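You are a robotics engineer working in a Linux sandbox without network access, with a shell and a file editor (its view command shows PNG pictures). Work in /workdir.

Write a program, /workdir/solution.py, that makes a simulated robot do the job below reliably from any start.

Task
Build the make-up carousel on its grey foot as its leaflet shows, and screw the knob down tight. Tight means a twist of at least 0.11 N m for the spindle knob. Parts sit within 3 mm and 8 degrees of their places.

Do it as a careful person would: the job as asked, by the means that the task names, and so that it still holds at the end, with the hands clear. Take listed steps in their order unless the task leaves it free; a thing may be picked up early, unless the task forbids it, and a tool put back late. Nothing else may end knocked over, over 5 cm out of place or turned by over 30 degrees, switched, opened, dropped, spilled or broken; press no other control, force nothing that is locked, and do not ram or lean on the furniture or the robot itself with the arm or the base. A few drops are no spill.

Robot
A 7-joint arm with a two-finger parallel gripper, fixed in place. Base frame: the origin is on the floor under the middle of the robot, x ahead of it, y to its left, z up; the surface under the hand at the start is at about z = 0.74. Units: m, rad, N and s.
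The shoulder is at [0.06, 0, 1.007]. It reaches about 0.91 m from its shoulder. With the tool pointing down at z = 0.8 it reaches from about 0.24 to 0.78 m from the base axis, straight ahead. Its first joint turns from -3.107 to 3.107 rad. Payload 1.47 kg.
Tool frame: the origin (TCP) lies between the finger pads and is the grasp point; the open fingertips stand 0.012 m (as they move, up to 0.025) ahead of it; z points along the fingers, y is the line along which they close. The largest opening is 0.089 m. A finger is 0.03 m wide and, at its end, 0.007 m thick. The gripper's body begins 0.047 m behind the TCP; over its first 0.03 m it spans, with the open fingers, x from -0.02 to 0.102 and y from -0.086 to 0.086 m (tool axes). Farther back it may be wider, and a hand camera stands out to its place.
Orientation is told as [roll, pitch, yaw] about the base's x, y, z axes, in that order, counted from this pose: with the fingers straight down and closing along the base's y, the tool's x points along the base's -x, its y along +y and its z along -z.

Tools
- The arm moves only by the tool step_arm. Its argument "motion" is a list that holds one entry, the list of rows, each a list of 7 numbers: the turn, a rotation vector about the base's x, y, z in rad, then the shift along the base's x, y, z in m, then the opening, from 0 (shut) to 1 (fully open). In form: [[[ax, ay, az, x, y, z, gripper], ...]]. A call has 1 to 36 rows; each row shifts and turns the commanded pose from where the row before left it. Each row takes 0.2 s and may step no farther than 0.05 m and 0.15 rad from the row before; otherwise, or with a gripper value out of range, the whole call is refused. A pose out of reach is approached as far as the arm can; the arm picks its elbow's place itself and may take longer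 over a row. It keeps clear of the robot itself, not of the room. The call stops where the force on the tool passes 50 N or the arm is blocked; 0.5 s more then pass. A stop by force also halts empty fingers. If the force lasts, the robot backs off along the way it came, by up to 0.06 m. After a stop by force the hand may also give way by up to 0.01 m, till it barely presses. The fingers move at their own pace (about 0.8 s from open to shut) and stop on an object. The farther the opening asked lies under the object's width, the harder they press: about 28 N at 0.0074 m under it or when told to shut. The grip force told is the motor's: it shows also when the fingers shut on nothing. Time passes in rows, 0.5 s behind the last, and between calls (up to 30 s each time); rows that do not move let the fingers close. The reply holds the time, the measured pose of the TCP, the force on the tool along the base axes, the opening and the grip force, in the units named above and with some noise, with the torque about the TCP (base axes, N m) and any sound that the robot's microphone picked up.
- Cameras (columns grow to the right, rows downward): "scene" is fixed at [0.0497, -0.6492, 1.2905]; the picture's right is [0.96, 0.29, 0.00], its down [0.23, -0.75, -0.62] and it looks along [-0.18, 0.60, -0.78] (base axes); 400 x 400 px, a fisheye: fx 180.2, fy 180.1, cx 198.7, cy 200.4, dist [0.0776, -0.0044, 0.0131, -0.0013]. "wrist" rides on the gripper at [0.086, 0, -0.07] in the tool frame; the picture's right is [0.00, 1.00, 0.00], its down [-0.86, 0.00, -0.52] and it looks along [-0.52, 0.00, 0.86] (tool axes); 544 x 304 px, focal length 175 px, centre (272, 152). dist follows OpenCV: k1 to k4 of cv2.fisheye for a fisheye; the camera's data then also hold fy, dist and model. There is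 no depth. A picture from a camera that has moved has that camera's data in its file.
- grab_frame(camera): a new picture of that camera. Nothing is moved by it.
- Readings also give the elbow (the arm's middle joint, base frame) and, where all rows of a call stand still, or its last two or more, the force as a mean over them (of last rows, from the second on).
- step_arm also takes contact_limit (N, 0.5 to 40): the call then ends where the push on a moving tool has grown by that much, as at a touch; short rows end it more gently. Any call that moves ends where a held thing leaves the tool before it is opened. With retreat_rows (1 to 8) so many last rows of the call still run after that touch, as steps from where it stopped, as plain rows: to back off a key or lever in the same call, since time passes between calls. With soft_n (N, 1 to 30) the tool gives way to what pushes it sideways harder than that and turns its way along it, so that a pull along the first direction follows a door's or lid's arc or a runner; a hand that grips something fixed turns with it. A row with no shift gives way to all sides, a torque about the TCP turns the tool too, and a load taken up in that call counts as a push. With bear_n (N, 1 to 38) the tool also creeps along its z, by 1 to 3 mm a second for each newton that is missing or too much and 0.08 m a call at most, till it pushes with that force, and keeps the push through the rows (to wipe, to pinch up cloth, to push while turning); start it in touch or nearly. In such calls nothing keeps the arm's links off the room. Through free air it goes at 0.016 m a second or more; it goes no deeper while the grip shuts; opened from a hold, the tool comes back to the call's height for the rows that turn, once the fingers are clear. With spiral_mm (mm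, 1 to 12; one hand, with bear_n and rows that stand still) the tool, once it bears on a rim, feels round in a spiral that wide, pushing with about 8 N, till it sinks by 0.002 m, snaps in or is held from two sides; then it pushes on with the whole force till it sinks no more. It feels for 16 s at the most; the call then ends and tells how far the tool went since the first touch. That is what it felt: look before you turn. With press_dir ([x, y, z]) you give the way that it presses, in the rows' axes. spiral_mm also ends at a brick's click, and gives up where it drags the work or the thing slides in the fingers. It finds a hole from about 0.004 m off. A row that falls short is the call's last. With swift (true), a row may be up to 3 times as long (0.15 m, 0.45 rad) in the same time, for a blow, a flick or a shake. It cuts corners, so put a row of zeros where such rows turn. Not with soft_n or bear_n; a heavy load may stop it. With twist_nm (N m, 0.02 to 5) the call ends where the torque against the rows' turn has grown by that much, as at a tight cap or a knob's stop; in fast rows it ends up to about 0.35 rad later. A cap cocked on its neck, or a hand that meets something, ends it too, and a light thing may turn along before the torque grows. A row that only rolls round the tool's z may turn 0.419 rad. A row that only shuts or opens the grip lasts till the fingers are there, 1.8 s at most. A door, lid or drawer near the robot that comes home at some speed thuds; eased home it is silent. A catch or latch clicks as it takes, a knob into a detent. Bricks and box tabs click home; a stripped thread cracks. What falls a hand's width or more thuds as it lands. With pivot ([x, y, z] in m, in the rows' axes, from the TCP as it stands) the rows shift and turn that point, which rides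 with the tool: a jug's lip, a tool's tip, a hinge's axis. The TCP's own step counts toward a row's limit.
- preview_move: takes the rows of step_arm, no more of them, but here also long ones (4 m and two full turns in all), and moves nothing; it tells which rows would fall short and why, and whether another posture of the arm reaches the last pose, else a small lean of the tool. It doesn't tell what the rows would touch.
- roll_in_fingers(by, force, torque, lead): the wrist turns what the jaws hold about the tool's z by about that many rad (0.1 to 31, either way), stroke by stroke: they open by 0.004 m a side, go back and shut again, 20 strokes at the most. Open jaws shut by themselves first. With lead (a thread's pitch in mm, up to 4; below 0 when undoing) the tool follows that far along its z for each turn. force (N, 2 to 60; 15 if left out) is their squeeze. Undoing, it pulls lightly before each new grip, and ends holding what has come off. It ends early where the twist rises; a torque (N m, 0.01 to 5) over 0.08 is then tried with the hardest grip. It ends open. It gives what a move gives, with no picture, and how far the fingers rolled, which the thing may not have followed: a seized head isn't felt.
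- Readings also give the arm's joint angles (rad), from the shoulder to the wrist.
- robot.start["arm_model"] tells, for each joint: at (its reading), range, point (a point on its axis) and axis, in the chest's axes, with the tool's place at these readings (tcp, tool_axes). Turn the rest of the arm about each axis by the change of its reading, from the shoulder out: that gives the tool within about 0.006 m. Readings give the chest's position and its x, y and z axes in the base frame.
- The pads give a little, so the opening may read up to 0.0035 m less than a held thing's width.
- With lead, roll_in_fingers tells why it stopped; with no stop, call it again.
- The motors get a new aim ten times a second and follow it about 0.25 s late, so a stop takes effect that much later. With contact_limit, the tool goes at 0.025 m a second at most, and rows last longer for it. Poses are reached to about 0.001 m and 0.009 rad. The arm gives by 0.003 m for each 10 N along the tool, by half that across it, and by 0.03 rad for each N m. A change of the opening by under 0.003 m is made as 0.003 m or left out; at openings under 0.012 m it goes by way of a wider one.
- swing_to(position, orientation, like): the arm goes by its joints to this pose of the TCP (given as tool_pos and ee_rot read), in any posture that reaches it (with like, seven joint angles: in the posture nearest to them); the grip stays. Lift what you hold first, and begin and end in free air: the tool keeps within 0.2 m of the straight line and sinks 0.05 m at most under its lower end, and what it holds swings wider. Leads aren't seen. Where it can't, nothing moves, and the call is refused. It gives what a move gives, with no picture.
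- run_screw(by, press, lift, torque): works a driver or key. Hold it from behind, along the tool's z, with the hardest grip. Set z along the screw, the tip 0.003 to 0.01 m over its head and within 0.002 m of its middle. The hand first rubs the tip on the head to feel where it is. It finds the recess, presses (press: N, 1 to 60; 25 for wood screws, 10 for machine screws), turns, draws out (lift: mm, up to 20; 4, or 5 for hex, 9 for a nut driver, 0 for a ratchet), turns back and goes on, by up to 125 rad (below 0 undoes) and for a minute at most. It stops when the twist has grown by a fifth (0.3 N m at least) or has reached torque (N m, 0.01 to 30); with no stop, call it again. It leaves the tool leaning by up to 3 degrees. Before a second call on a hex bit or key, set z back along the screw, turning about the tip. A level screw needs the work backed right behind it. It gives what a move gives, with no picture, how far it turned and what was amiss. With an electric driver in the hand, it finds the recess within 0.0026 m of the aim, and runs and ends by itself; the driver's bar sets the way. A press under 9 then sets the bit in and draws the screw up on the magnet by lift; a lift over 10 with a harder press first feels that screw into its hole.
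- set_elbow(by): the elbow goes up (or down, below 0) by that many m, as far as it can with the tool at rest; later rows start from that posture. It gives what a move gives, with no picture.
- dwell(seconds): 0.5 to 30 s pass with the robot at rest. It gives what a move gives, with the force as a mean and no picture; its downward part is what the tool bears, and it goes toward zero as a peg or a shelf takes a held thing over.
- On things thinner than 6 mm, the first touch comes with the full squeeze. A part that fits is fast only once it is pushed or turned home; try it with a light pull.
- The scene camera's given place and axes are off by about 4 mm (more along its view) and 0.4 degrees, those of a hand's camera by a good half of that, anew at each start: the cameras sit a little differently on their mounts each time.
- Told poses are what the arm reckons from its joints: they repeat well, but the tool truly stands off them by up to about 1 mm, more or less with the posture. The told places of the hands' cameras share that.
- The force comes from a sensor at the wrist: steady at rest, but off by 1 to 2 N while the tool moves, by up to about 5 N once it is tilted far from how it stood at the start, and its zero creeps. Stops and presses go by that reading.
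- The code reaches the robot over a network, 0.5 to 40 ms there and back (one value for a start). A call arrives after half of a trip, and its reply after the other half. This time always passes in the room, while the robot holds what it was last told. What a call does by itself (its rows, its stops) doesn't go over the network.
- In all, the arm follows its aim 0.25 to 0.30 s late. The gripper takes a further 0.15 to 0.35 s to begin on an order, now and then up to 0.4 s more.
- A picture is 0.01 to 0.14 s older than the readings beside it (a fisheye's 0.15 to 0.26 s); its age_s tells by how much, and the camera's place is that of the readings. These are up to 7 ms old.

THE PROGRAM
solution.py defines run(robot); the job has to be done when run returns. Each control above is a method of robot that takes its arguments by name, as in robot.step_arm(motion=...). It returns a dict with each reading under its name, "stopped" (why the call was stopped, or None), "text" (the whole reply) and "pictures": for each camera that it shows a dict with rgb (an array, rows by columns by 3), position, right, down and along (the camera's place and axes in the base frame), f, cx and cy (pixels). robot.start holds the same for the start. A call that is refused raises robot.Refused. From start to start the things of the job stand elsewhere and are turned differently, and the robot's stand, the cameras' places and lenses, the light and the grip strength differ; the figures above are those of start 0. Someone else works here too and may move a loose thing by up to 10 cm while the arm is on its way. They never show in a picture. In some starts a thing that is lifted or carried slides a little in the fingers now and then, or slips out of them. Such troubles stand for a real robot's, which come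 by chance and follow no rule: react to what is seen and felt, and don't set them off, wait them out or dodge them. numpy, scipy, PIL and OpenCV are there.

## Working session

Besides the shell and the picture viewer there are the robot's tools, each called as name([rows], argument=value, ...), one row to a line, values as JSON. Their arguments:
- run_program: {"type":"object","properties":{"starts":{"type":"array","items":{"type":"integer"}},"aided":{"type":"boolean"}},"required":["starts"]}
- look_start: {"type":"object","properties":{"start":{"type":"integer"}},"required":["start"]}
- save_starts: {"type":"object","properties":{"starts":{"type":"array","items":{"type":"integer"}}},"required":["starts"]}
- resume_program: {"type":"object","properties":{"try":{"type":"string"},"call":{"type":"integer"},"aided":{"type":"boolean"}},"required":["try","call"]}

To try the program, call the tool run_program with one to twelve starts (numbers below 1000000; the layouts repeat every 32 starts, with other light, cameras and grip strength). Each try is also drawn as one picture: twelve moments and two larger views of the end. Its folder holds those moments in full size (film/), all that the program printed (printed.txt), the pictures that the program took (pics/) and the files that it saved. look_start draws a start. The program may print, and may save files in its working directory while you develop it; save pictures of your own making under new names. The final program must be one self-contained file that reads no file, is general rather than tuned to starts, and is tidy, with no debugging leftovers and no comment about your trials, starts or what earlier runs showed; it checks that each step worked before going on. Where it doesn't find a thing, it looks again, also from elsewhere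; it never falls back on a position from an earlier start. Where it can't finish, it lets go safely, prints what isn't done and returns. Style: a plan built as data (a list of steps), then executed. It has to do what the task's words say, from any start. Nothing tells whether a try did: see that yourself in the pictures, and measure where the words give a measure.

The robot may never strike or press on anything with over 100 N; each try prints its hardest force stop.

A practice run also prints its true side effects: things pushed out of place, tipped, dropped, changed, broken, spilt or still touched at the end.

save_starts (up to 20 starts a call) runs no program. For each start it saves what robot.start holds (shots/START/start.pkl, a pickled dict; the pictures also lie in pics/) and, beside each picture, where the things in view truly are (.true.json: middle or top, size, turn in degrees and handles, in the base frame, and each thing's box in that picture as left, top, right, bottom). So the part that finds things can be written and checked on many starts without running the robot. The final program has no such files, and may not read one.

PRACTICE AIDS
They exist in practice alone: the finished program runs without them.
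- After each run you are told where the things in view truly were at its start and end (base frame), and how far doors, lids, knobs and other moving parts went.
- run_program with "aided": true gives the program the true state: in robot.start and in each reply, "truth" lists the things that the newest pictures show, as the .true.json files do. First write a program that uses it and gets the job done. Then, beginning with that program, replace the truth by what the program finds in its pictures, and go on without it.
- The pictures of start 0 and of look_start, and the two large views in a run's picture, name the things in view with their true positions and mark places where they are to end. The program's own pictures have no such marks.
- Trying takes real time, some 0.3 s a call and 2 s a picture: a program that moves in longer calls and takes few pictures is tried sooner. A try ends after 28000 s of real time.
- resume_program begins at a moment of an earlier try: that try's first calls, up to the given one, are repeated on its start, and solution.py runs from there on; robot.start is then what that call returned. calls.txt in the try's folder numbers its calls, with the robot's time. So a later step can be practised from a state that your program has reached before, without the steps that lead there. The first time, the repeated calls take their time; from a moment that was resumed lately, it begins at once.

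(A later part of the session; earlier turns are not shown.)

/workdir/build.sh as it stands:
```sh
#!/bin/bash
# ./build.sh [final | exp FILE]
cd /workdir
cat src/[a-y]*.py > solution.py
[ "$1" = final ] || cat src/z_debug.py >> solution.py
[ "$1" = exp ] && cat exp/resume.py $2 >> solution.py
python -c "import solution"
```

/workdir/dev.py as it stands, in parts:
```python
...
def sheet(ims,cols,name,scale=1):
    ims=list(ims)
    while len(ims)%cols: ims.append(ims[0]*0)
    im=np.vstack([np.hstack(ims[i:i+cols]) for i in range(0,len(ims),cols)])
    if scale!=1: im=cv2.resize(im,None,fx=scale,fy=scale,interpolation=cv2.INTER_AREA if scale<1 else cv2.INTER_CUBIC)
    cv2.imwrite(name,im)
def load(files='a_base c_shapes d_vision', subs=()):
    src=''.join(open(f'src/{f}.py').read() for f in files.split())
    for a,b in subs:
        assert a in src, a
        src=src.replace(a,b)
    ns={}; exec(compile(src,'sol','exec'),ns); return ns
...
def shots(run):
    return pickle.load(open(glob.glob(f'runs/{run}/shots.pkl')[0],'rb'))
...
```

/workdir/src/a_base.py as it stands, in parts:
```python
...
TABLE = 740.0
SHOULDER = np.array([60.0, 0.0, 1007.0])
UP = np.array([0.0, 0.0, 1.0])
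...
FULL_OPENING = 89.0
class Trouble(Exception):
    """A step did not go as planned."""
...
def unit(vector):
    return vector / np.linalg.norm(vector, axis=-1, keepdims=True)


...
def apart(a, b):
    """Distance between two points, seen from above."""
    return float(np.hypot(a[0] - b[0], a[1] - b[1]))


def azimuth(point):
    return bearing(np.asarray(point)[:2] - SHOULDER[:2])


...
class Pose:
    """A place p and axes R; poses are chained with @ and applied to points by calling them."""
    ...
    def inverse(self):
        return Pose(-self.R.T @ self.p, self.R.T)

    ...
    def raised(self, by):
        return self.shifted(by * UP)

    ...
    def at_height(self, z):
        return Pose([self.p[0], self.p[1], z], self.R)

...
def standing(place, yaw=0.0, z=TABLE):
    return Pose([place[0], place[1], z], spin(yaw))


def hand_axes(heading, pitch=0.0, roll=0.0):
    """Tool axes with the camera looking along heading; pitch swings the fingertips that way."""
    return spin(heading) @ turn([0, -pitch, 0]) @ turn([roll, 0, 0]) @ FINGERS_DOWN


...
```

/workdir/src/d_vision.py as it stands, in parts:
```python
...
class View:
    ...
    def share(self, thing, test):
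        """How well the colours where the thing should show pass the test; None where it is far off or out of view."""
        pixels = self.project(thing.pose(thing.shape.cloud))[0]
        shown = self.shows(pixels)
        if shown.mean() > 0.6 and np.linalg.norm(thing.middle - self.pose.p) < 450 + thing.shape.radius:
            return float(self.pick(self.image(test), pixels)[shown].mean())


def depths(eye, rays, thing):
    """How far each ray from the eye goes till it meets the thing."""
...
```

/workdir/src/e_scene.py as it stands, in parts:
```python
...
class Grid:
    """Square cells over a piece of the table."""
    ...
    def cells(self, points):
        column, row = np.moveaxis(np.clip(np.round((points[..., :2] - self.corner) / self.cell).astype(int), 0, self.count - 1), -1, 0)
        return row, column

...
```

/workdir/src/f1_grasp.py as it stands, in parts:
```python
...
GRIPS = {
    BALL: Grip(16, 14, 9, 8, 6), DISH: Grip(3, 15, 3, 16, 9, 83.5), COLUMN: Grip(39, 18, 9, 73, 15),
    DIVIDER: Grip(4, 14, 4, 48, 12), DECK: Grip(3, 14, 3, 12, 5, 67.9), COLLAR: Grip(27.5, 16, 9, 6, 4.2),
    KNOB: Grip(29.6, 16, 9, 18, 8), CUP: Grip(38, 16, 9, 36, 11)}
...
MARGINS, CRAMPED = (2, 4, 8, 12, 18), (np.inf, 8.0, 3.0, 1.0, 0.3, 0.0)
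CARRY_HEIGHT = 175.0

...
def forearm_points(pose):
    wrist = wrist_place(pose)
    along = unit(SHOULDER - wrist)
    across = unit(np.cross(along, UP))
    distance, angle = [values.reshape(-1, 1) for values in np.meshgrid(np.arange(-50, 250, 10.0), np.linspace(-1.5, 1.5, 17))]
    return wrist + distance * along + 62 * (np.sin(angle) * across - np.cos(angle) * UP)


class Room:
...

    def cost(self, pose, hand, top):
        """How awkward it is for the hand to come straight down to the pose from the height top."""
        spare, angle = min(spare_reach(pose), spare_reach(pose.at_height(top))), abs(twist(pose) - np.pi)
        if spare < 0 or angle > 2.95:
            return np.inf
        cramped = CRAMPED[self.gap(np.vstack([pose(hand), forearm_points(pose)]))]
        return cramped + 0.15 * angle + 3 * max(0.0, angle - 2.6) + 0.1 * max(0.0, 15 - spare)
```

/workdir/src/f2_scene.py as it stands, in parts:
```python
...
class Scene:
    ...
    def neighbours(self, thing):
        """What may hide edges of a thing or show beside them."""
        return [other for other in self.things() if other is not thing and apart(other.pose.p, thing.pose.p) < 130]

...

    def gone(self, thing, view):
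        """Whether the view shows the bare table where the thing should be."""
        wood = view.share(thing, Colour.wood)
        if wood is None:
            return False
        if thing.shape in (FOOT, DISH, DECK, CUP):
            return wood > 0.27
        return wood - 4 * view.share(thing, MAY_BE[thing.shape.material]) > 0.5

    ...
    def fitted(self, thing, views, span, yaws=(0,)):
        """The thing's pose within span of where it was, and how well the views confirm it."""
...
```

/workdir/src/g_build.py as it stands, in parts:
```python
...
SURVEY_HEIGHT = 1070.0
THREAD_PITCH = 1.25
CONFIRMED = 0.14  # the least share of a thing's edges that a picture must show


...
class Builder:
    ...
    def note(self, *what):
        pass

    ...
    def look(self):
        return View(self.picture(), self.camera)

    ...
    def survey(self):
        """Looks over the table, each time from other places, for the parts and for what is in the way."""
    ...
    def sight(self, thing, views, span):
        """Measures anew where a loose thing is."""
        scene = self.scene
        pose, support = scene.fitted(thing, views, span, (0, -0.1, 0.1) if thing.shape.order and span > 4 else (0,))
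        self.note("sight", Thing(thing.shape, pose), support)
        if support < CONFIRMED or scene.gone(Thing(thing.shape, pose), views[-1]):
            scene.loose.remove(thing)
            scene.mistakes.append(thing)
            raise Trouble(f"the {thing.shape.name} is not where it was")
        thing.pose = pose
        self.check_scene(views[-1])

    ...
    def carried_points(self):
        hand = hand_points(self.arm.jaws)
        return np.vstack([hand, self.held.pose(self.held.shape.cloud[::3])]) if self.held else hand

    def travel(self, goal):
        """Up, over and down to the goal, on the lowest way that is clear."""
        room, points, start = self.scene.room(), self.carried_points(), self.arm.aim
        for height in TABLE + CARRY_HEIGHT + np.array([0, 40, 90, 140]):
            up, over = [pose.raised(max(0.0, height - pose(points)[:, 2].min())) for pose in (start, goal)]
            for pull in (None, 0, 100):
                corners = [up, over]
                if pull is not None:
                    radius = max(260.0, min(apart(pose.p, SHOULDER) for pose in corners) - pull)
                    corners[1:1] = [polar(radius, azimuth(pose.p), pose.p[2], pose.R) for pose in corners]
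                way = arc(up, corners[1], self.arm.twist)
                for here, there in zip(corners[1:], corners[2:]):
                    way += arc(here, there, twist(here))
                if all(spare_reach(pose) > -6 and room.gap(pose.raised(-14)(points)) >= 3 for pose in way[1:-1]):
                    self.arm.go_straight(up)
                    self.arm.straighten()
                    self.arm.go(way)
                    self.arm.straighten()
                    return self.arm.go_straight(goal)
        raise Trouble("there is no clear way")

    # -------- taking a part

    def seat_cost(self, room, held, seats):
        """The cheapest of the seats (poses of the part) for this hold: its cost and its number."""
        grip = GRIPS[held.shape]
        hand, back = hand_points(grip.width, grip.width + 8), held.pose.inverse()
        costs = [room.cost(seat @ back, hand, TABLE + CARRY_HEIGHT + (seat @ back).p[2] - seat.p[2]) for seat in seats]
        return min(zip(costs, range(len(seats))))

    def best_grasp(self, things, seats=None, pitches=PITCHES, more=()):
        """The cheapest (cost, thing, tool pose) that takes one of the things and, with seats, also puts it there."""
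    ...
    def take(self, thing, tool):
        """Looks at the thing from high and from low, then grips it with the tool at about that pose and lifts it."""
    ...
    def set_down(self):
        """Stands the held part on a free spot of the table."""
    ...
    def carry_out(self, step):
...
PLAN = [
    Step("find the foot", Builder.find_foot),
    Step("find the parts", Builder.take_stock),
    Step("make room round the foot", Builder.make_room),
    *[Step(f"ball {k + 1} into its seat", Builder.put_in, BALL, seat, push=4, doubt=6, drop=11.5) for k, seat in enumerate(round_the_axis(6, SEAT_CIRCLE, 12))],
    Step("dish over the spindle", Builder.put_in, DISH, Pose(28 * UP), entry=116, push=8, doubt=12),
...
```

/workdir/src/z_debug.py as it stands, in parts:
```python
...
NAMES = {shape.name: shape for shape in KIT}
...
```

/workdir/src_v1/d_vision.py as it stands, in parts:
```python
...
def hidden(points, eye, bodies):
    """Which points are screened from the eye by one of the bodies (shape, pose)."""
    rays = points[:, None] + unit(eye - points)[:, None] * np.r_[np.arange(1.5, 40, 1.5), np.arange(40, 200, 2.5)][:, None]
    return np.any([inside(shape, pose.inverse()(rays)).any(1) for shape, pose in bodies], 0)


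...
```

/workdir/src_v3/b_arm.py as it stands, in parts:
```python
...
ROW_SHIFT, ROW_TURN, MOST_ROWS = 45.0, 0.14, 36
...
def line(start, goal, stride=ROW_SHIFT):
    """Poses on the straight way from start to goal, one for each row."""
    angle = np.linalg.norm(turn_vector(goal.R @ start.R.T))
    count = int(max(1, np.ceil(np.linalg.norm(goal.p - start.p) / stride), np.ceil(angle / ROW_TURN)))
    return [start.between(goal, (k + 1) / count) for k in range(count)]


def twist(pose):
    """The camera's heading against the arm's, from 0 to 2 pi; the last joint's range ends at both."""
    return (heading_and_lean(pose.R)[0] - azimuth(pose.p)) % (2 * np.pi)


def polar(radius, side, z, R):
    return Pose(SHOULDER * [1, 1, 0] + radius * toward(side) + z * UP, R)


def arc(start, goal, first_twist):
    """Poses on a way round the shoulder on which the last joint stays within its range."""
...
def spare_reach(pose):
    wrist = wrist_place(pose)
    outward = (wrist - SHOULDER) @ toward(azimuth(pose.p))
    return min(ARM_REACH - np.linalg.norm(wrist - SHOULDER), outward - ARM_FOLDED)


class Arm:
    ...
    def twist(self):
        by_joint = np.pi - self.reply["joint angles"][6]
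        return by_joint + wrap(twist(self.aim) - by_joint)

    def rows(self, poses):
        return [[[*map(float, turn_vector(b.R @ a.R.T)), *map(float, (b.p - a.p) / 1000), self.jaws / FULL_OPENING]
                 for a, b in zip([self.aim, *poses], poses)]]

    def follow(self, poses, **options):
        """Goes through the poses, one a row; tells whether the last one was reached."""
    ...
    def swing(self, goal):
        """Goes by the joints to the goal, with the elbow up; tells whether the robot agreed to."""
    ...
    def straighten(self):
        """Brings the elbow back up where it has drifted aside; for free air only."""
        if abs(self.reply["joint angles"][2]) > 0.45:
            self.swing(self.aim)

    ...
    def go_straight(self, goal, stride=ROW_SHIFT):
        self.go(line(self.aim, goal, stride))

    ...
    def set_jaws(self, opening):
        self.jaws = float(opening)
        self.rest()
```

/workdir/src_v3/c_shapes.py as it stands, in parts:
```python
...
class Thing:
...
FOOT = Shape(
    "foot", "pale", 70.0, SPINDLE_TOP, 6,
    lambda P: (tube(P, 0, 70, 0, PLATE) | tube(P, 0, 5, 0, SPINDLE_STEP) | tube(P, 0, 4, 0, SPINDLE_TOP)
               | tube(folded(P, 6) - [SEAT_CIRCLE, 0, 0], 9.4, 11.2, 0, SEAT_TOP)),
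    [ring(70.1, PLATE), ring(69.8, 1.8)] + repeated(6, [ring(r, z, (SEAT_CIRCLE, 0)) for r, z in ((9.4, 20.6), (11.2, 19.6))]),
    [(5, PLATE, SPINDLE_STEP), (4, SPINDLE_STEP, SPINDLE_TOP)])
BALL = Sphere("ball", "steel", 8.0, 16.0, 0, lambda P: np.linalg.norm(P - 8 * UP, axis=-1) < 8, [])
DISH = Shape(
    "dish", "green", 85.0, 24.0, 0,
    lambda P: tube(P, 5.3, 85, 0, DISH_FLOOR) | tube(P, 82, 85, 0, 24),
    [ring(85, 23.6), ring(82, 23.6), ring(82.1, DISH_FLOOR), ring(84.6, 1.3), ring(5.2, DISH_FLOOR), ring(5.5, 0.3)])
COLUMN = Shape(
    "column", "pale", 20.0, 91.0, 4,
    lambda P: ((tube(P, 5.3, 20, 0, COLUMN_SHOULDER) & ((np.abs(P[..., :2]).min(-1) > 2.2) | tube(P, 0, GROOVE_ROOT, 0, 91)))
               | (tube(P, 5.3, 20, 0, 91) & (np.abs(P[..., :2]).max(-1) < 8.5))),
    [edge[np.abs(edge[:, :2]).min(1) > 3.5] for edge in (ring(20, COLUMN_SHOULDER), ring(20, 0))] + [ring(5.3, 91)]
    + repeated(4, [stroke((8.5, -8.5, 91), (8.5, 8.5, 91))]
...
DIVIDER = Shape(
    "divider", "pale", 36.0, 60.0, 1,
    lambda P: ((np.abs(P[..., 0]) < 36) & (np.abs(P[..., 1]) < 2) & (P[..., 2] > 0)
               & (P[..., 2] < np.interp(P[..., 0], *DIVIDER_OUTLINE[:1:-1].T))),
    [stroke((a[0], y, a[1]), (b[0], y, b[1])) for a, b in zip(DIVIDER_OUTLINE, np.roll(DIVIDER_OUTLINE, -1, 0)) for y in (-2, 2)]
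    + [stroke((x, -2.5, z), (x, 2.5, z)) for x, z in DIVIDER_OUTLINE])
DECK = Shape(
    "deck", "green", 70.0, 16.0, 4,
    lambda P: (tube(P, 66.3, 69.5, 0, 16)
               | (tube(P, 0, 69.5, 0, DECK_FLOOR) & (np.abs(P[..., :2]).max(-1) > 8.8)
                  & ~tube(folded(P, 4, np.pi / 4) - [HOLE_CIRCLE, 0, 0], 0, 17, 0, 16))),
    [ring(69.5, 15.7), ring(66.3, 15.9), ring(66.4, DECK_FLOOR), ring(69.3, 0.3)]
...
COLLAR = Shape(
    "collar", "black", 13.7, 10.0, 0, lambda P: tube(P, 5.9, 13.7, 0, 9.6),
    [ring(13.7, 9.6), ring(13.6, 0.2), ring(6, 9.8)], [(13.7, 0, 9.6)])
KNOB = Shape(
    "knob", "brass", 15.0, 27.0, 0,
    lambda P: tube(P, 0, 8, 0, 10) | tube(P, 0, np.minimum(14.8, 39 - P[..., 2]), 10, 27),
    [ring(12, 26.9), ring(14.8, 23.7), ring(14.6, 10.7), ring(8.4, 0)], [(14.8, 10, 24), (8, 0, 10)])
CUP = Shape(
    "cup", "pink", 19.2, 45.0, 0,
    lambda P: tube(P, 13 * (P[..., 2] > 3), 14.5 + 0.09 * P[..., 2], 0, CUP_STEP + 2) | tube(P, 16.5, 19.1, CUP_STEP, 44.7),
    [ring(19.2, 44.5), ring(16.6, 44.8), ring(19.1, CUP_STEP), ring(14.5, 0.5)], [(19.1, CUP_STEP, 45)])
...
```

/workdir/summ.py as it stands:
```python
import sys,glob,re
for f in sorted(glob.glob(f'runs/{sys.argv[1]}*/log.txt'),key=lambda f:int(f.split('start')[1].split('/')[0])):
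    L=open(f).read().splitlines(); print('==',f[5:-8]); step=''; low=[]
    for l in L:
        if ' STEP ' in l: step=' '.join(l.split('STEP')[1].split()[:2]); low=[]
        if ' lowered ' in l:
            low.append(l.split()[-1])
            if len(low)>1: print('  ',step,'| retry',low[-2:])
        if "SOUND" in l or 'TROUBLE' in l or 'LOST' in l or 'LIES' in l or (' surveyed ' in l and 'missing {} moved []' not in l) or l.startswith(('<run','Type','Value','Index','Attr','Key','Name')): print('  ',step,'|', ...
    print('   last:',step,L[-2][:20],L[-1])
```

run_program(starts=[0,1,2,3], aided=true)

```text
start 0: the program ran to its end; ended at 548 s after 392 calls; force stops 0; side effects: none; picture: runs/029_start0/film.png
truly, at the start (base frame, m): carousel foot middle [0.451, -0.114, 0.812], turned -179.0 degrees; turntable dish middle [0.329, 0.072, 0.752], turned -173.0 degrees; grooved column middle [0.469, -0.54, 0.785], turned 91.0 degrees; dish divider middle [0.515, -0.335, 0.775], turned -180.0 degrees; dish divider middle [0.515, -0.375, 0.775], turned -180.0 degrees; dish divider middle [0.515, -0.415, 0.775], turned -180.0 degrees; dish divider middle [0.515, -0.455, 0.775], turned -180.0 degrees; cup deck middle [0.519, 0.053, 0.748], turned -92.0 degrees; brush cup middle [0.445, -0.262, 0.762], turned -164.0 degrees; brush cup middle [0.286, -0.587, 0.762], turned 48.0 degrees; brush cup middle [0.554, -0.221, 0.762], turned 180.0 degrees; brush cup middle [0.421, -0.358, 0.762], turned -134.0 degrees; bearing ball middle [0.294, -0.1, 0.748], turned -92.0 degrees; bearing ball middle [0.389, -0.462, 0.748], turned -108.0 degrees; bearing ball middle [0.29, -0.155, 0.748], turned -34.0 degrees; bearing ball middle [0.368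, -0.405, 0.748], turned 172.0 degrees
truly, at the end (base frame, m): carousel foot middle [0.451, -0.114, 0.812], turned -179.0 degrees; turntable dish middle [0.329, 0.072, 0.752], turned -173.0 degrees; grooved column middle [0.469, -0.54, 0.785], turned 91.0 degrees; dish divider middle [0.515, -0.335, 0.775], turned -180.0 degrees; dish divider middle [0.515, -0.375, 0.775], turned -180.0 degrees; dish divider middle [0.515, -0.415, 0.775], turned -180.0 degrees; dish divider middle [0.515, -0.455, 0.775], turned -180.0 degrees; cup deck middle [0.519, 0.053, 0.748], turned -92.0 degrees; brush cup middle [0.445, -0.262, 0.762], turned -164.0 degrees; brush cup middle [0.286, -0.587, 0.762], turned 48.0 degrees; brush cup middle [0.554, -0.221, 0.762], turned 180.0 degrees; brush cup middle [0.36, -0.352, 0.762], turned -134.0 degrees; bearing ball middle [0.474, -0.072, 0.76], turned -168.0 degrees; bearing ball middle [0.427, -0.073, 0.76], turned -75.0 degrees; bearing ball middle [0.499, -0.113, 0.76], turned -168.0 degrees; bearing ball middle [0.428, -0.156, 0.76], turned -82.0 degrees
not done: ball 6 into its seat

start 1: the program ran to its end; ended at 1189 s after 680 calls; force stops 0; side effects: none; picture: runs/029_start1/film.png
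truly, at the start (base frame, m): carousel foot middle [0.476, -0.125, 0.812], turned 177.0 degrees; turntable dish middle [0.329, 0.084, 0.752], turned -96.0 degrees; grooved column middle [0.332, -0.39, 0.785], turned 163.0 degrees; dish divider middle [0.515, -0.285, 0.775], turned -180.0 degrees; dish divider middle [0.515, -0.325, 0.775], turned -180.0 degrees; dish divider middle [0.515, -0.365, 0.775], turned -180.0 degrees; dish divider middle [0.515, -0.405, 0.775], turned -180.0 degrees; cup deck middle [0.538, 0.072, 0.748], turned -89.0 degrees; brush cup middle [0.325, -0.071, 0.762], turned 3.0 degrees; brush cup middle [0.342, -0.301, 0.762], turned -125.0 degrees; brush cup middle [0.42, -0.324, 0.762], turned 84.0 degrees; brush cup middle [0.285, -0.575, 0.762], turned 122.0 degrees; bearing ball middle [0.212, -0.342, 0.748], turned -31.0 degrees; bearing ball middle [0.313, -0.117, 0.748], turned 133.0 degrees; bearing ball middle [0.362, -0.134, 0.748], turned -63.0 degrees; bearing ball middle [0.423, -0.227, 0.748], turned -90.0 degrees
truly, at the end (base frame, m): carousel foot middle [0.477, -0.125, 0.812], turned 177.0 degrees; turntable dish middle [0.477, -0.125, 0.78], turned -133.0 degrees; grooved column middle [0.477, -0.126, 0.817], turned 164.0 degrees; dish divider middle [0.49, -0.082, 0.802], turned 73.0 degrees; dish divider middle [0.433, -0.112, 0.802], turned 163.0 degrees; dish divider middle [0.521, -0.138, 0.802], turned -16.0 degrees; cup deck middle [0.477, -0.126, 0.865], turned -106.0 degrees; brush cup middle [0.498, -0.165, 0.864], turned -90.0 degrees; brush cup middle [0.515, -0.105, 0.864], turned -49.0 degrees; brush cup middle [0.456, -0.087, 0.864], turned 93.0 degrees; brush cup middle [0.438, -0.147, 0.864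], turned -135.0 degrees; spindle knob middle [0.477, -0.125, 0.888], turned -26.0 degrees; carousel leaflet middle [0.744, -0.122, 0.873], turned -96.0 degrees; divider block middle [0.515, -0.345, 0.748], turned -90.0 degrees; ball block middle [0.26, -0.32, 0.746], turned -90.0 degrees

start 2: the program ran to its end; ended at 421 s after 300 calls; force stops 0; side effects: none; picture: runs/029_start2/film.png
truly, at the start (base frame, m): carousel foot middle [0.521, 0.416, 0.812], turned -86.0 degrees; turntable dish middle [0.414, 0.611, 0.752], turned -93.0 degrees; grooved column middle [0.47, 0.104, 0.785], turned -179.0 degrees; dish divider middle [0.615, 0.295, 0.775], turned 174.0 degrees; dish divider middle [0.611, 0.255, 0.775], turned 174.0 degrees; dish divider middle [0.606, 0.215, 0.775], turned 174.0 degrees; dish divider middle [0.602, 0.175, 0.775], turned 174.0 degrees; cup deck middle [0.641, 0.607, 0.748], turned -178.0 degrees; brush cup middle [0.535, 0.038, 0.762], turned -159.0 degrees; brush cup middle [0.721, 0.085, 0.762], turned -66.0 degrees; brush cup middle [0.45, 0.291, 0.762], turned -66.0 degrees; brush cup middle [0.423, 0.174, 0.762], turned -159.0 degrees; bearing ball middle [0.524, 0.145, 0.748], turned -48.0 degrees; bearing ball middle [0.506, 0.253, 0.748], turned -23.0 degrees; bearing ball middle [0.411, 0.227, 0.748], turned -41.0 degrees; bearing ball middle [0.35, 0.043, 0.748], turned 90.0 degrees
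truly, at the end (base frame, m): carousel foot middle [0.521, 0.416, 0.812], turned -86.0 degrees; turntable dish middle [0.522, 0.416, 0.78], turned -90.0 degrees; grooved column middle [0.469, 0.274, 0.76], turned -35.0 degrees; dish divider middle [0.615, 0.295, 0.775], turned 174.0 degrees; dish divider middle [0.611, 0.255, 0.775], turned 174.0 degrees; dish divider middle [0.607, 0.215, 0.775], turned 174.0 degrees; dish divider middle [0.602, 0.176, 0.775], turned 174.0 degrees; cup deck middle [0.641, 0.607, 0.748], turned -178.0 degrees; brush cup middle [0.535, 0.038, 0.762], turned -159.0 degrees; brush cup middle [0.721, 0.085, 0.762], turned -66.0 degrees; brush cup middle [0.438, 0.3, 0.762], turned -58.0 degrees; brush cup middle [0.423, 0.174, 0.762], turned -159.0 degrees; spindle collar middle [0.41, 0.354, 0.745], turned -108.0 degrees
            ^^^^^^^^^^^^^^^^
SystemExit

start 3: the program ran to its end; ended at 1195 s after 695 calls; force stops 0; side effects: none; picture: runs/029_start3/film.png
truly, at the start (base frame, m): carousel foot middle [0.166, 0.51, 0.812], turned 162.0 degrees; turntable dish middle [-0.05, 0.376, 0.752], turned -10.0 degrees; grooved column middle [0.138, 0.366, 0.785], turned -105.0 degrees; dish divider middle [0.351, 0.583, 0.775], turned -103.0 degrees; dish divider middle [0.39, 0.575, 0.775], turned -103.0 degrees; dish divider middle [0.429, 0.566, 0.775], turned -103.0 degrees; dish divider middle [0.468, 0.557, 0.775], turned -103.0 degrees; cup deck middle [-0.038, 0.568, 0.748], turned 2.0 degrees; brush cup middle [0.107, 0.292, 0.762], turned -110.0 degrees; brush cup middle [0.619, 0.402, 0.762], turned -56.0 degrees; brush cup middle [0.271, 0.373, 0.762], turned -145.0 degrees; brush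 cup middle [0.577, 0.478, 0.762], turned 114.0 degrees; bearing ball middle [0.456, 0.365, 0.748], turned 161.0 degrees; bearing ball middle [0.294, 0.494, 0.748], turned -37.0 degrees; bearing ball middle [0.487, 0.416, 0.748], turned -83.0 degrees; bearing ball middle [0.301, 0.448, 0.748], turned 1.0 degrees
truly, at the end (base frame, m): turntable dish middle [0.164, 0.511, 0.78], turned -29.0 degrees; cup deck middle [0.164, 0.511, 0.865], turned -21.0 degrees; brush cup middle [0.146, 0.551, 0.864], turned -69.0 degrees; brush cup middle [0.123, 0.494, 0.864], turned -42.0 degrees; brush cup middle [0.204, 0.529, 0.864], turned 175.0 degrees; brush cup middle [0.182, 0.471, 0.864], turned -133.0 degrees; spindle collar middle [0.164, 0.511, 0.868], turned -45.0 degrees; spindle knob middle [0.165, 0.511, 0.888], turned -48.0 degrees; ball block middle [0.37, 0.31, 0.746], turned 0.0 degrees
```

```bash
cd /workdir; python summ.py 029
```

```text
== 029_start0
   ball 3 | [192 #30 c121] TROUBLE the cup is not where it was || []
   ball 6 | [352 #58 c233] TROUBLE the ball is not where it was || []
   ball 6 | [409 #71 c275] TROUBLE the ball is not where it was || []
   ball 6 | [464 #84 c318] TROUBLE the ball is not where it was || []
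   ball 6 | [502 #95 c354] surveyed missing {'ball': 1} moved [] carousel [ 451.68 -114.44  740.  ] r[0.0, -0.0, 0.027]
   ball 6 | [502 #95 c354] TROUBLE no ball is to be seen || []
   ball 6 | [542 #106 c389] surveyed missing {'ball': 1} moved [] carousel [ 451.69 -114.59  740.  ] r[0.0, -0.0, 0.025]
   ball 6 | [542 #106 c389] TROUBLE no ball is to be seen || []
   last: ball 6 [542 #106 c389] TROU cpu 41
== 029_start1
   dish over | [313 #47 c202] TROUBLE something is in the way of the fingers at the dish || ["stopped in row 7: the force on the tool changed by 
   last: cup 4 [1183 #137 c676] sea cpu 67
== 029_start2
   column over | [382 #58 c262] TROUBLE stopped in row 5: the held thing left the tool; the commanded pose is now the measured one || ['stopped in 
   column over | [382 #59 c263] LOST column [ 0.61  0.41 82.5 ] r[3.112, 0.4, -0.004] [ 521.6  251.5 1005.3] r[3.038, 0.795, -0.008] 
   column over | [421 #70 c299] surveyed missing {'column': 1} moved [] carousel [521.26 416.62 740.  ] r[0.0, 0.0, 0.599]
   column over | [421 #70 c299] LIES column {((0.469, 0.274, 0.76), 90, -35.0)}
   last: column over SystemExit cpu 26
== 029_start3
   dish over | [304 #46 c197] TROUBLE a pose was out of reach || ["out of reach, approached as far as the arm can: row 4 (row 4: the arm would me
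   divider 2 | retry ['85.00', '0.00']
   last: cup 4 [1188 #137 c684] sea cpu 66
```

```bash
cd /workdir; sed -n '/STEP ball 6/,$p' runs/029_start0/log.txt | grep -v refused | cut -c1-140; sed -n '/STEP dish/,/STEP column/p' runs/029_start1/log.txt | grep -v refused | head -8| cut -c1-260;  sed -n '/STEP dish/,/STEP column/p' runs/029_start3/log.txt | grep -v refused | head -8| cut -c1-300
cat > show.py <<'E'
import dev,sys,numpy as np,cv2
S=dev.shots(sys.argv[1])['shots']; ks=[int(k) for k in sys.argv[2:]]; ims=[]
for k in ks:
    im=S[k]['pic']['rgb'][...,::-1].copy(); cv2.putText(im,str(k),(3,14),0,.5,(0,0,255)); ims.append(im)
dev.sheet(ims,min(3,len(ims)) if len(ims)!=4 else 2,'v/a.png',1 if len(ims)>4 else 1.4)
E
python show.py 029_start0 58 71 84 62 63 64
```

```text
[345 #56 c227] STEP ball 6 into its seat
[350 #57 c231] sight ball [ 321.52 -364.54  740.  ] r[0.0, 0.0, 0.0] 0.64 | err [-0.5 -0.5  0. ] yaw 0 tilt 0
[352 #58 c233] sight ball [ 319.52 -365.54  740.  ] r[0.0, 0.0, 0.0] 0.13 | err [-107.5 -292.5  -12. ] yaw 0 tilt 3
[352 #58 c233] TROUBLE the ball is not where it was || []
[395 #69 c269] surveyed missing {} moved [] carousel [ 451.73 -114.59  740.  ] r[-0.0, -0.0, 0.022]
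[407 #70 c273] sight ball [ 321.73 -364.59  740.  ] r[0.0, 0.0, 0.0] 0.65 | err [-0.3 -0.6  0. ] yaw 0 tilt 0
[409 #71 c275] sight ball [ 319.73 -365.59  740.  ] r[0.0, 0.0, 0.0] 0.10 | err [-107.3 -292.6  -12. ] yaw 0 tilt 3
[409 #71 c275] TROUBLE the ball is not where it was || []
[449 #82 c311] surveyed missing {} moved [] carousel [ 451.74 -114.51  740.  ] r[0.0, -0.0, 0.027]
[462 #83 c316] sight ball [ 321.74 -364.51  740.  ] r[0.0, 0.0, 0.0] 0.65 | err [-0.3 -0.5  0. ] yaw 0 tilt 0
[464 #84 c318] sight ball [ 319.74 -365.51  740.  ] r[0.0, 0.0, 0.0] 0.14 | err [-107.3 -292.5  -12. ] yaw 0 tilt 3
[464 #84 c318] TROUBLE the ball is not where it was || []
[502 #95 c354] surveyed missing {'ball': 1} moved [] carousel [ 451.68 -114.44  740.  ] r[0.0, -0.0, 0.027]
[502 #95 c354] TROUBLE no ball is to be seen || []
[542 #106 c389] surveyed missing {'ball': 1} moved [] carousel [ 451.69 -114.59  740.  ] r[0.0, -0.0, 0.025]
[542 #106 c389] TROUBLE no ball is to be seen || []
cpu 41
[299 #45 c193] STEP dish over the spindle
[308 #46 c198] sight dish [328.9   83.45 740.  ] r[0.0, 0.0, -0.0] 0.66 | err [-0.1 -0.5 -0. ] yaw 0 tilt 0
[310 #47 c200] sight dish [328.91  83.46 740.  ] r[0.0, 0.0, -0.0] 0.37 | err [-51.1 -28.5  -0. ] yaw 0 tilt 0
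[313 #47 c202] TROUBLE something is in the way of the fingers at the dish || ["stopped in row 7: the force on the tool changed by as much as was asked; the commanded pose now lies on the row's line, as far along as the tool got"]
[354 #58 c238] surveyed missing {} moved [] carousel [ 476.68 -125.86  740.  ] r[-0.0, 0.0, -0.048]
[364 #59 c242] sight dish [380.96 111.97 740.  ] r[0.0, -0.0, -0.0] 0.62 | err [ 1. -0. -0.] yaw 0 tilt 0
[365 #60 c244] sight dish [380.97 112.23 740.  ] r[0.0, -0.0, -0.0] 0.56 | err [ 1.   0.2 -0. ] yaw 0 tilt 0
[371 #61 c248] gripped dish [-0.15 82.4  32.  ] r[-3.039, -0.796, -0.0] 0.53 | err [0.3 0.8 0. ] yaw 0 tilt 0
[295 #45 c192] STEP dish over the spindle
[301 #46 c196] sight dish [-49.74 376.22 740.  ] r[0.0, 0.0, -0.0] 0.69 | err [0.3 0.2 0. ] yaw 0 tilt 0
[304 #46 c197] TROUBLE a pose was out of reach || ["out of reach, approached as far as the arm can: row 4 (row 4: the arm would meet the robot's body; short by 0.022 m and 0.0 rad)"]
[339 #57 c231] surveyed missing {} moved [] carousel [165.15 510.96 740.  ] r[0.0, 0.0, -0.32]
[347 #58 c235] sight dish [-50.07 376.22 740.  ] r[0.0, 0.0, -0.0] 0.74 | err [-0.1  0.2 -0. ] yaw 0 tilt 0
[349 #59 c237] sight dish [-50.1  376.17 740.  ] r[0.0, 0.0, -0.0] 0.73 | err [-0.1  0.2  0. ] yaw 0 tilt 0
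[355 #60 c241] gripped dish [  0.37 -82.77  30.85] r[2.215, 2.223, -0.001] 0.72 | err [ 0.4 -0.3 -0. ] yaw 0 tilt 0
[357 #60 c242] seat cost 0.31
```

View /workdir/v/a.png

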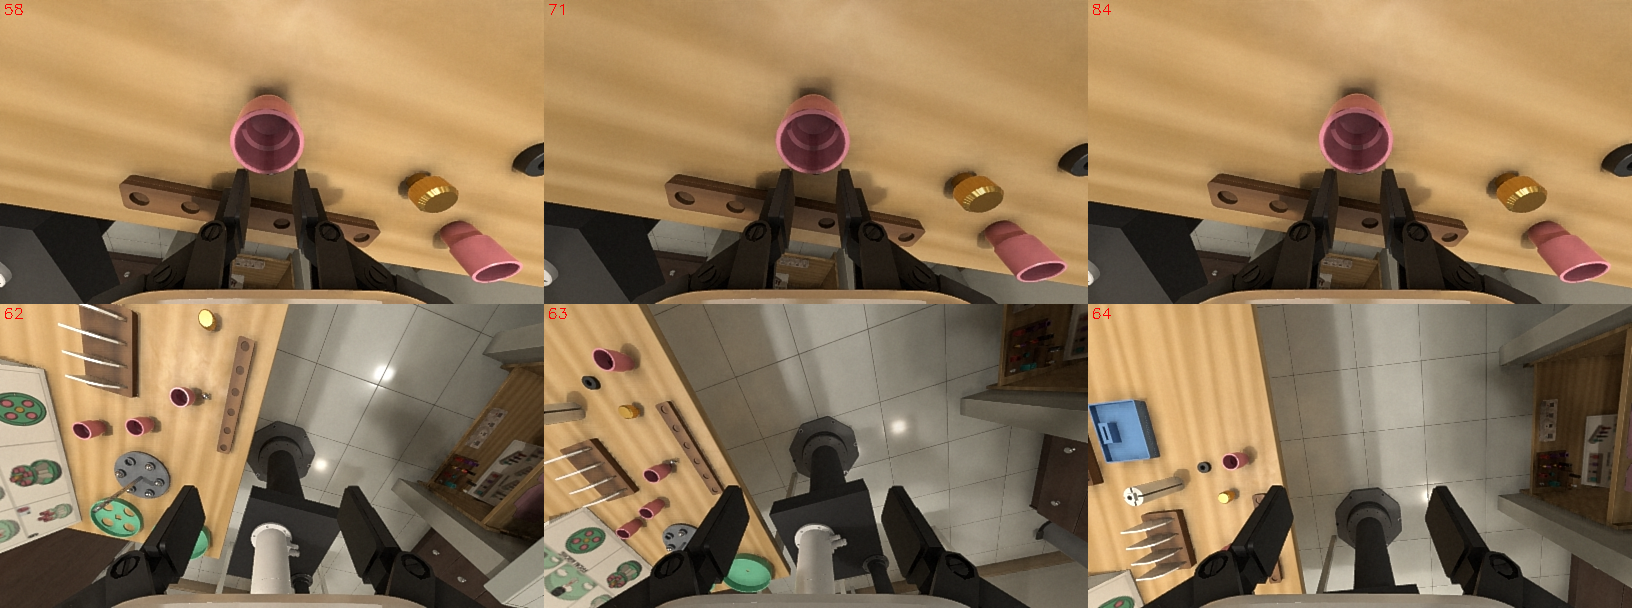

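```bash
cd /workdir; python - <<'E'
s=open('src/g_build.py').read()
i=s.index('    def travel(self, goal):'); j=s.index('    # -------- taking a part')
s=s[:i]+'''    def travel(self, goal):
        """Up, over and down to the goal; a part is carried gently and no higher than the way asks for."""
        arm, room, points = self.arm, self.scene.room(), self.carried_points()
        for pull in (None, 0, 100):
            corners = [arm.aim, goal]
            if pull is not None:
                radius = max(260.0, min(apart(pose.p, SHOULDER) for pose in corners) - pull)
                corners[1:1] = [polar(radius, azimuth(pose.p), pose.p[2], pose.R) for pose in corners]
            way = [arm.aim] + arc(arm.aim, corners[1], arm.twist)
            for here, there in zip(corners[1:], corners[2:]):
                way += arc(here, there, twist(here))
            way = room.lifted(way, points, 0.0 if self.held else CARRY_HEIGHT)
            if all(spare_reach(pose) > -6 for pose in way[1:-1]):
                arm.go_straight(way[0])
                arm.straighten()
                arm.go([pose for here, there in zip(way, way[1:]) for pose in line(here, there, CARRY_STRIDE if self.held else ROW_SHIFT)])
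                arm.straighten()
                return arm.go_straight(goal)
        raise Trouble("there is no clear way")

'''+s[j:]
s=s.replace('''THREAD_PITCH = 1.25
''','''THREAD_PITCH = 1.25
CARRY_STRIDE = 22.0
''')
s=s.replace('''        scene = self.scene
        pose, support = scene.fitted(thing, views, span, (0, -0.1, 0.1) if thing.shape.order and span > 4 else (0,))
''','''        scene = self.scene
        if scene.hidden(thing, views[-1]):
            return
        pose, support = scene.fitted(thing, views if thing.shape is DIVIDER else views[-1:], span, (0, -0.1, 0.1) if thing.shape.order and span > 4 else (0,))
''')
open('src/g_build.py','w').write(s)
s=open('src/f2_scene.py').read()
s=s.replace('''    def gone(self''','''    def hidden(self, thing, view):
        """Whether other things stand between the camera and much of the thing."""
        offsets = thing.pose(thing.shape.cloud[::1 + len(thing.shape.cloud) // 100]) - view.pose.p
        met = [depths(view.pose.p, unit(offsets), other) < np.linalg.norm(offsets, axis=1) for other in self.neighbours(thing)]
        return bool(met) and np.any(met, 0).mean() > (0.25 if thing.shape is BALL else 0.6)

    def gone(self''')
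open('src/f2_scene.py','w').write(s)
s=open('src/d_vision.py').read()
s=s.replace("if shown.mean() > 0.6 and","if shown.mean() > (0.6 if thing.shape.radius < 50 else 0.3) and")
open('src/d_vision.py','w').write(s)
s=open('src/f1_grasp.py').read()
s=s.replace('''    def cost(self, pose''','''    def lifted(self, way, points, floor):
        """The way, raised till the points (in the tool's axes) pass well over everything and no lower than floor; it never dips."""
        needs = []
        for pose in way:
            moved = np.vstack([pose(points), forearm_points(pose)])
            needs.append(pose.p[2] + (np.maximum(self.widened[-1][self.grid.cells(moved)] + CLEARANCE, floor) + TABLE - moved[:, 2]).max())
        needs = ndimage.maximum_filter1d(needs, 3)
        needs[0], needs[-1] = max(needs[0], way[0].p[2]), max(needs[-1], way[-1].p[2])
        heights = np.minimum(np.maximum.accumulate(needs), np.maximum.accumulate(needs[::-1])[::-1])
        return [pose.at_height(z) for pose, z in zip(way, heights)]

    def cost(self, pose''')
s=s.replace("CARRY_HEIGHT = 175.0","CARRY_HEIGHT, CLEARANCE = 175.0, 28.0")
open('src/f1_grasp.py','w').write(s)
E
cat > exp/resume.py <<'E'

def revive(robot, run, shot):
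    D = pickle.load(open(f"/workdir/runs/{run}/shots.pkl", "rb")); st = D["shots"][shot]["state"]
    b = Builder(robot); names = {**NAMES, "foot": FOOT}; s = b.scene
    T = lambda x: Thing(names[x[0]], Pose(*x[1]))
    s.carousel, s.built, s.loose, b.held = Pose(*st["carousel"]), [T(x) for x in st["built"]], [T(x) for x in st["loose"]], st["held"] and T(st["held"])
    b.camera.seat, b.camera.wood = Pose(*st["seat"]), st["wood"]
    _, ground, table, corner = [m for m in D["maps"] if m[0] <= shot + 1][-1]
    s.grid = Grid(corner + 720, 720, 2.0); s.ground, s.table, b.surveys = ground.astype(np.float32), table.astype(np.float32), 1
    b.arm.jaws = st["jaws"]
    return b
def tr(b, name, near):
    T = [t for t in b.arm.reply.get("truth") or b.truth or [] if t['name'].split()[-1] == name]
    return min(T, key=lambda t: np.linalg.norm(1000 * np.array(t['centre']) - near), default=None)
E
cat > exp/drop1.py <<'E'
def _run(robot):
    global CARRY_STRIDE, CLEARANCE
    b = Builder(robot); s, arm = b.scene, b.arm
    for step in PLAN[:2]: b.carry_out(step)
    rng = np.random.default_rng(int(abs(s.carousel.p[0])))
    go = arm.go
    for k, shape in enumerate([BALL, BALL, BALL, BALL, DIVIDER, DIVIDER, CUP, CUP, KNOB, COLLAR, COLUMN, DECK, DISH]):
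        step = next(x for x in PLAN if x.shape is shape)
        try:
            things = [t for t in s.loose if t.shape is shape]
            cost, thing, tool = b.best_grasp(things)
            if thing is None: continue
            b.take(thing, tool)
            high = rng.random() < 0.35
            CARRY_STRIDE, CLEARANCE = (45.0, 28.0) if high else (22.0, 28.0)
            if high: arm.go_straight(arm.aim.raised(150))
            def dropping(poses):
                if len(poses) < 4 or apart(poses[0].p, poses[-1].p) < 30: return go(poses)
                poses = poses[:34]; rows = arm.rows(poses); n = int(rng.uniform(0.1, 0.6) * len(poses))
                for row in rows[0][n:]: row[-1] = min(1, (GRIPS[shape].width + 12) / FULL_OPENING)
                arm.note(robot.step_arm(motion=rows)); arm.aim, arm.jaws = arm.pose, GRIPS[shape].width + 12
                b.at = (poses[min(n + 3, len(poses) - 1)] @ b.held.pose).p; b.held = None; raise Trouble("dropped")
            arm.go = dropping
            b.travel(Pose(s.carousel.p + 190 * UP, arm.aim.R) if False else standing(s.carousel.p, thing.pose.yaw, TABLE + 190) @ b.held.pose.inverse())
        except Trouble as e:
            arm.go = go
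            if str(e) != "dropped": b.note("TROUBLE", e); b.held = None; arm.set_jaws(60); arm.follow(line(arm.aim, arm.aim.raised(100))); continue
        arm.go = go
        if b.held: b.set_down(); continue
        robot.dwell(seconds=3); arm.jaws = FULL_OPENING
        arm.follow(line(arm.aim, arm.aim.at_height(1000)))
        side = azimuth(b.at); arm.swing(polar(np.clip(apart(b.at, SHOULDER), 330, 600), side, 990, hand_axes(side + np.pi))); b.look()
        known = [t.middle for t in s.things() if t.shape is shape] + getattr(b, "old", [])
        T = [t for t in b.truth if t['name'].endswith(shape.name) and all(np.linalg.norm(1000 * np.array(t['centre']) - c) > 12 for c in known)]
        b.old = getattr(b, "old", []) + [1000 * np.array(t['centre']) for t in T]
        b.note("LIES", shape.name, "high" if high else "low", "from h", b.at[2] - TABLE, [(round(apart(1000 * np.array(t['centre']), b.at)), round(1000 * t['centre'][2] - TABLE), t['tilt']) for t in T])
        if k in (5, 9, 12):
            keep = list(s.loose); b.survey(); s.loose = [t for t in s.loose if t in keep]
E
./build.sh exp exp/drop1.py
```

```text
(no output)
```

run_program(starts=[5,6,9], aided=true)

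```text
start 5: the program ran to its end; ended at 545 s after 354 calls; force stops 0; side effects: none; picture: runs/030_start5/film.png
truly, at the start (base frame, m): carousel foot middle [0.43, -0.174, 0.812], turned -80.0 degrees; turntable dish middle [0.309, 0.073, 0.752], turned 72.0 degrees; grooved column middle [0.306, -0.104, 0.785], turned -167.0 degrees; dish divider middle [0.483, -0.34, 0.775], turned 178.0 degrees; dish divider middle [0.482, -0.38, 0.775], turned 178.0 degrees; dish divider middle [0.481, -0.42, 0.775], turned 178.0 degrees; dish divider middle [0.48, -0.46, 0.775], turned 178.0 degrees; cup deck middle [0.506, 0.05, 0.748], turned -92.0 degrees; brush cup middle [0.554, -0.215, 0.762], turned 134.0 degrees; brush cup middle [0.386, -0.387, 0.762], turned -145.0 degrees; brush cup middle [0.525, -0.573, 0.762], turned 5.0 degrees; brush cup middle [0.389, -0.456, 0.762], turned -141.0 degrees; bearing ball middle [0.319, -0.222, 0.748], turned 65.0 degrees; bearing ball middle [0.322, -0.36, 0.748], turned -50.0 degrees; bearing ball middle [0.319, -0.399, 0.748], turned 49.0 degrees; bearing ball middle [0.447, -0.293, 0.748], turned -71.0 degrees
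truly, at the end (base frame, m): carousel foot middle [0.43, -0.175, 0.812], turned -80.0 degrees; turntable dish middle [0.369, -0.107, 0.786], turned 76.0 degrees; grooved column middle [0.332, -0.043, 0.759], turned 170.0 degrees; dish divider middle [0.509, -0.188, 0.753], turned 91.0 degrees; dish divider middle [0.478, -0.351, 0.787], turned 178.0 degrees; dish divider middle [0.481, -0.421, 0.775], turned 178.0 degrees; dish divider middle [0.48, -0.462, 0.775], turned 178.0 degrees; cup deck middle [0.485, -0.063, 0.755], turned -90.0 degrees; brush cup middle [0.566, -0.214, 0.762], turned 140.0 degrees; brush cup middle [0.35, -0.405, 0.762], turned -109.0 degrees; brush cup middle [0.525, -0.573, 0.762], turned 5.0 degrees; brush cup middle [0.368, -0.363, 0.758], turned -109.0 degrees; bearing ball middle [0.447, -0.293, 0.748], turned -71.0 degrees; spindle collar middle [0.515, -0.445, 0.762], turned 70.0 degrees; spindle knob middle [0.396, -0.327, 0.753], turned -111.0 degrees; light switch rocker middle [0.986, 0.1, 1.293], turned to 7.0 degrees (shut -7.0, open 7.0)
truly, parts that move: light switch rocker turns from -7 (shut) to 7 (open) degrees: 7 at the start, 7 to 7 on the way, 7 at the end

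start 6: the program ran to its end; ended at 542 s after 363 calls; force stops 0; side effects: none; picture: runs/030_start6/film.png
truly, at the start (base frame, m): carousel foot middle [0.448, 0.311, 0.812], turned -34.0 degrees; turntable dish middle [0.205, 0.387, 0.752], turned -51.0 degrees; grooved column middle [0.3, 0.288, 0.785], turned 43.0 degrees; dish divider middle [0.628, 0.253, 0.775], turned -114.0 degrees; dish divider middle [0.664, 0.236, 0.775], turned -114.0 degrees; dish divider middle [0.701, 0.22, 0.775], turned -114.0 degrees; dish divider middle [0.737, 0.204, 0.775], turned -114.0 degrees; cup deck middle [0.374, 0.512, 0.748], turned 128.0 degrees; brush cup middle [0.553, 0.072, 0.762], turned 6.0 degrees; brush cup middle [0.586, -0.03, 0.762], turned -54.0 degrees; brush cup middle [0.574, 0.154, 0.762], turned -40.0 degrees; brush cup middle [0.62, 0.107, 0.762], turned 43.0 degrees; bearing ball middle [0.55, 0.259, 0.748], turned -145.0 degrees; bearing ball middle [0.652, -0.036, 0.748], turned 19.0 degrees; bearing ball middle [0.617, 0.01, 0.748], turned 173.0 degrees; bearing ball middle [0.387, 0.22, 0.748], turned 43.0 degrees
truly, at the end (base frame, m): carousel foot middle [0.448, 0.311, 0.812], turned -34.0 degrees; turntable dish middle [0.341, 0.375, 0.78], turned -76.0 degrees; grooved column middle [0.298, 0.297, 0.76], turned 115.0 degrees; dish divider middle [0.533, 0.374, 0.776], turned -123.0 degrees; dish divider middle [0.582, 0.278, 0.742], turned -109.0 degrees; dish divider middle [0.701, 0.22, 0.775], turned -114.0 degrees; dish divider middle [0.737, 0.203, 0.775], turned -114.0 degrees; cup deck middle [0.372, 0.451, 0.748], turned 129.0 degrees; brush cup middle [0.532, 0.263, 0.758], turned 177.0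 degrees; brush cup middle [0.478, 0.182, 0.758], turned -25.0 degrees; brush cup middle [0.574, 0.153, 0.762], turned -39.0 degrees; brush cup middle [0.62, 0.107, 0.762], turned 43.0 degrees; bearing ball middle [0.62, 0.389, 0.748], turned 102.0 degrees; bearing ball middle [0.572, 0.223, 0.748], turned 34.0 degrees; bearing ball middle [0.479, 0.235, 0.748], turned 16.0 degrees; spindle collar middle [0.671, 0.118, 0.745], turned -134.0 degrees

start 9: the program ran to its end; ended at 455 s after 310 calls; force stops 0; side effects: none; picture: runs/030_start9/film.png
truly, at the start (base frame, m): carousel foot middle [0.23, 0.514, 0.812], turned 46.0 degrees; turntable dish middle [0.024, 0.379, 0.752], turned -3.0 degrees; grooved column middle [0.594, 0.443, 0.785], turned 145.0 degrees; dish divider middle [0.424, 0.578, 0.775], turned -88.0 degrees; dish divider middle [0.464, 0.58, 0.775], turned -88.0 degrees; dish divider middle [0.504, 0.581, 0.775], turned -88.0 degrees; dish divider middle [0.544, 0.583, 0.775], turned -88.0 degrees; cup deck middle [0.033, 0.559, 0.748], turned -1.0 degrees; brush cup middle [0.234, 0.314, 0.762], turned -17.0 degrees; brush cup middle [0.37, 0.44, 0.762], turned 19.0 degrees; brush cup middle [0.515, 0.396, 0.762], turned 111.0 degrees; brush cup middle [0.375, 0.368, 0.762], turned 152.0 degrees; bearing ball middle [0.497, 0.266, 0.748], turned -159.0 degrees; bearing ball middle [0.596, 0.382, 0.748], turned -45.0 degrees; bearing ball middle [0.288, 0.389, 0.748], turned -4.0 degrees; bearing ball middle [0.402, 0.494, 0.748], turned -9.0 degrees
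truly, at the end (base frame, m): carousel foot middle [0.23, 0.514, 0.812], turned 46.0 degrees; turntable dish middle [0.076, 0.439, 0.762], turned -1.0 degrees; grooved column middle [0.594, 0.443, 0.785], turned 145.0 degrees; dish divider middle [0.288, 0.541, 0.782], turned -88.0 degrees; dish divider middle [0.464, 0.58, 0.775], turned -88.0 degrees; dish divider middle [0.504, 0.581, 0.775], turned -88.0 degrees; dish divider middle [0.544, 0.583, 0.775], turned -88.0 degrees; cup deck middle [0.087, 0.553, 0.748], turned -1.0 degrees; brush cup middle [0.238, 0.358, 0.762], turned -8.0 degrees; brush cup middle [0.37, 0.44, 0.762], turned 19.0 degrees; brush cup middle [0.515, 0.396, 0.762], turned 111.0 degrees; brush cup middle [0.375, 0.368, 0.762], turned 152.0 degrees; bearing ball middle [0.497, 0.266, 0.748], turned -159.0 degrees; bearing ball middle [0.587, 0.397, 0.748], turned 88.0 degrees; bearing ball middle [0.412, 0.504, 0.748], turned -94.0 degrees; spindle collar middle [0.671, 0.45, 0.745], turned 24.0 degrees
```

```bash
cd /workdir; for s in 5 6 9; do echo == $s; grep -E "LIES|TROUBLE|Error" runs/030_start$s/log.txt | cut -c1-130; done; python - <<'E'
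import dev,cv2,numpy as np
ims=[]
for s in (5,6,9):
    S=dev.shots(f'030_start{s}')['shots']
    ims+=[S[k]['pic']['rgb'][...,::-1] for k in (-5,-4,-2)]
dev.sheet(ims,3,'v/a.png')
E
```

```text
== 5
[116 #18 c68] LIES ball low from h 71.54 []
[143 #21 c84] LIES ball low from h 171.00 [(119, 8, 58), (304, 8, 52)]
[169 #24 c100] LIES ball low from h 132.29 [(30, 8, 36)]
[197 #27 c116] LIES ball low from h 71.32 [(49, 8, 35)]
[224 #31 c133] LIES divider low from h 124.92 [(67, 13, 112)]
[253 #35 c150] LIES divider low from h 43.56 [(60, 47, 0)]
[325 #50 c201] LIES cup low from h 73.03 [(165, 22, 0), (125, 22, 0), (83, 18, 90)]
[330 #51 c205] TROUBLE the cup is not where it was || []
[343 #53 c215] TROUBLE something is in the way of the fingers at the knob || ["stopped in row 7: the force on the tool changed by 
[375 #57 c234] LIES collar low from h 92.01 []
[451 #72 c286] LIES column high from h 190.00 [(148, 20, 90)]
[477 #76 c303] LIES deck low from h 153.46 [(15, 15, 6)]
[506 #80 c320] LIES dish low from h 190.07 [(49, 46, 11)]
== 6
[102 #18 c67] LIES ball low from h 127.48 []
[130 #21 c83] LIES ball low from h 73.00 [(27, 8, 112)]
[155 #24 c99] LIES ball low from h 171.00 [(60, 8, 93)]
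[188 #27 c115] LIES ball low from h 111.52 []
[214 #31 c133] LIES divider high from h 190.00 [(106, 36, 90)]
[241 #35 c150] LIES divider low from h 81.11 [(32, 30, 0)]
[318 #50 c201] LIES cup low from h 112.20 [(61, 18, 90)]
[344 #54 c218] LIES cup low from h 150.91 [(43, 18, 90)]
[368 #58 c236] LIES knob high from h 190.00 []
[399 #62 c253] LIES collar low from h 84.37 []
[471 #77 c304] LIES column low from h 113.17 [(68, 20, 90)]
[479 #79 c310] TROUBLE the deck is not where it was || []
[507 #83 c329] LIES dish low from h 170.99 [(46, 40, 13)]
== 9
[106 #18 c67] LIES ball low from h 171.00 []
[130 #21 c84] LIES ball high from h 190.00 [(85, 8, 46)]
[155 #24 c100] LIES ball low from h 135.03 [(14, 8, 28)]
[184 #27 c116] LIES ball low from h 42.24 []
[210 #31 c133] LIES divider low from h 132.55 [(16, 42, 0)]
[217 #33 c139] TROUBLE the foot is not where it was || []
[247 #37 c158] LIES cup low from h 42.01 [(44, 22, 0)]
[252 #38 c162] TROUBLE the foot is not where it was || []
[282 #42 c181] LIES knob low from h 171.00 []
[312 #46 c198] LIES collar low from h 112.35 []
[364 #58 c236] TROUBLE the foot is not where it was || []
[395 #62 c255] LIES deck low from h 88.36 [(26, 8, 0)]
[420 #66 c273] LIES dish high from h 171.06 [(94, 22, 7)]
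```

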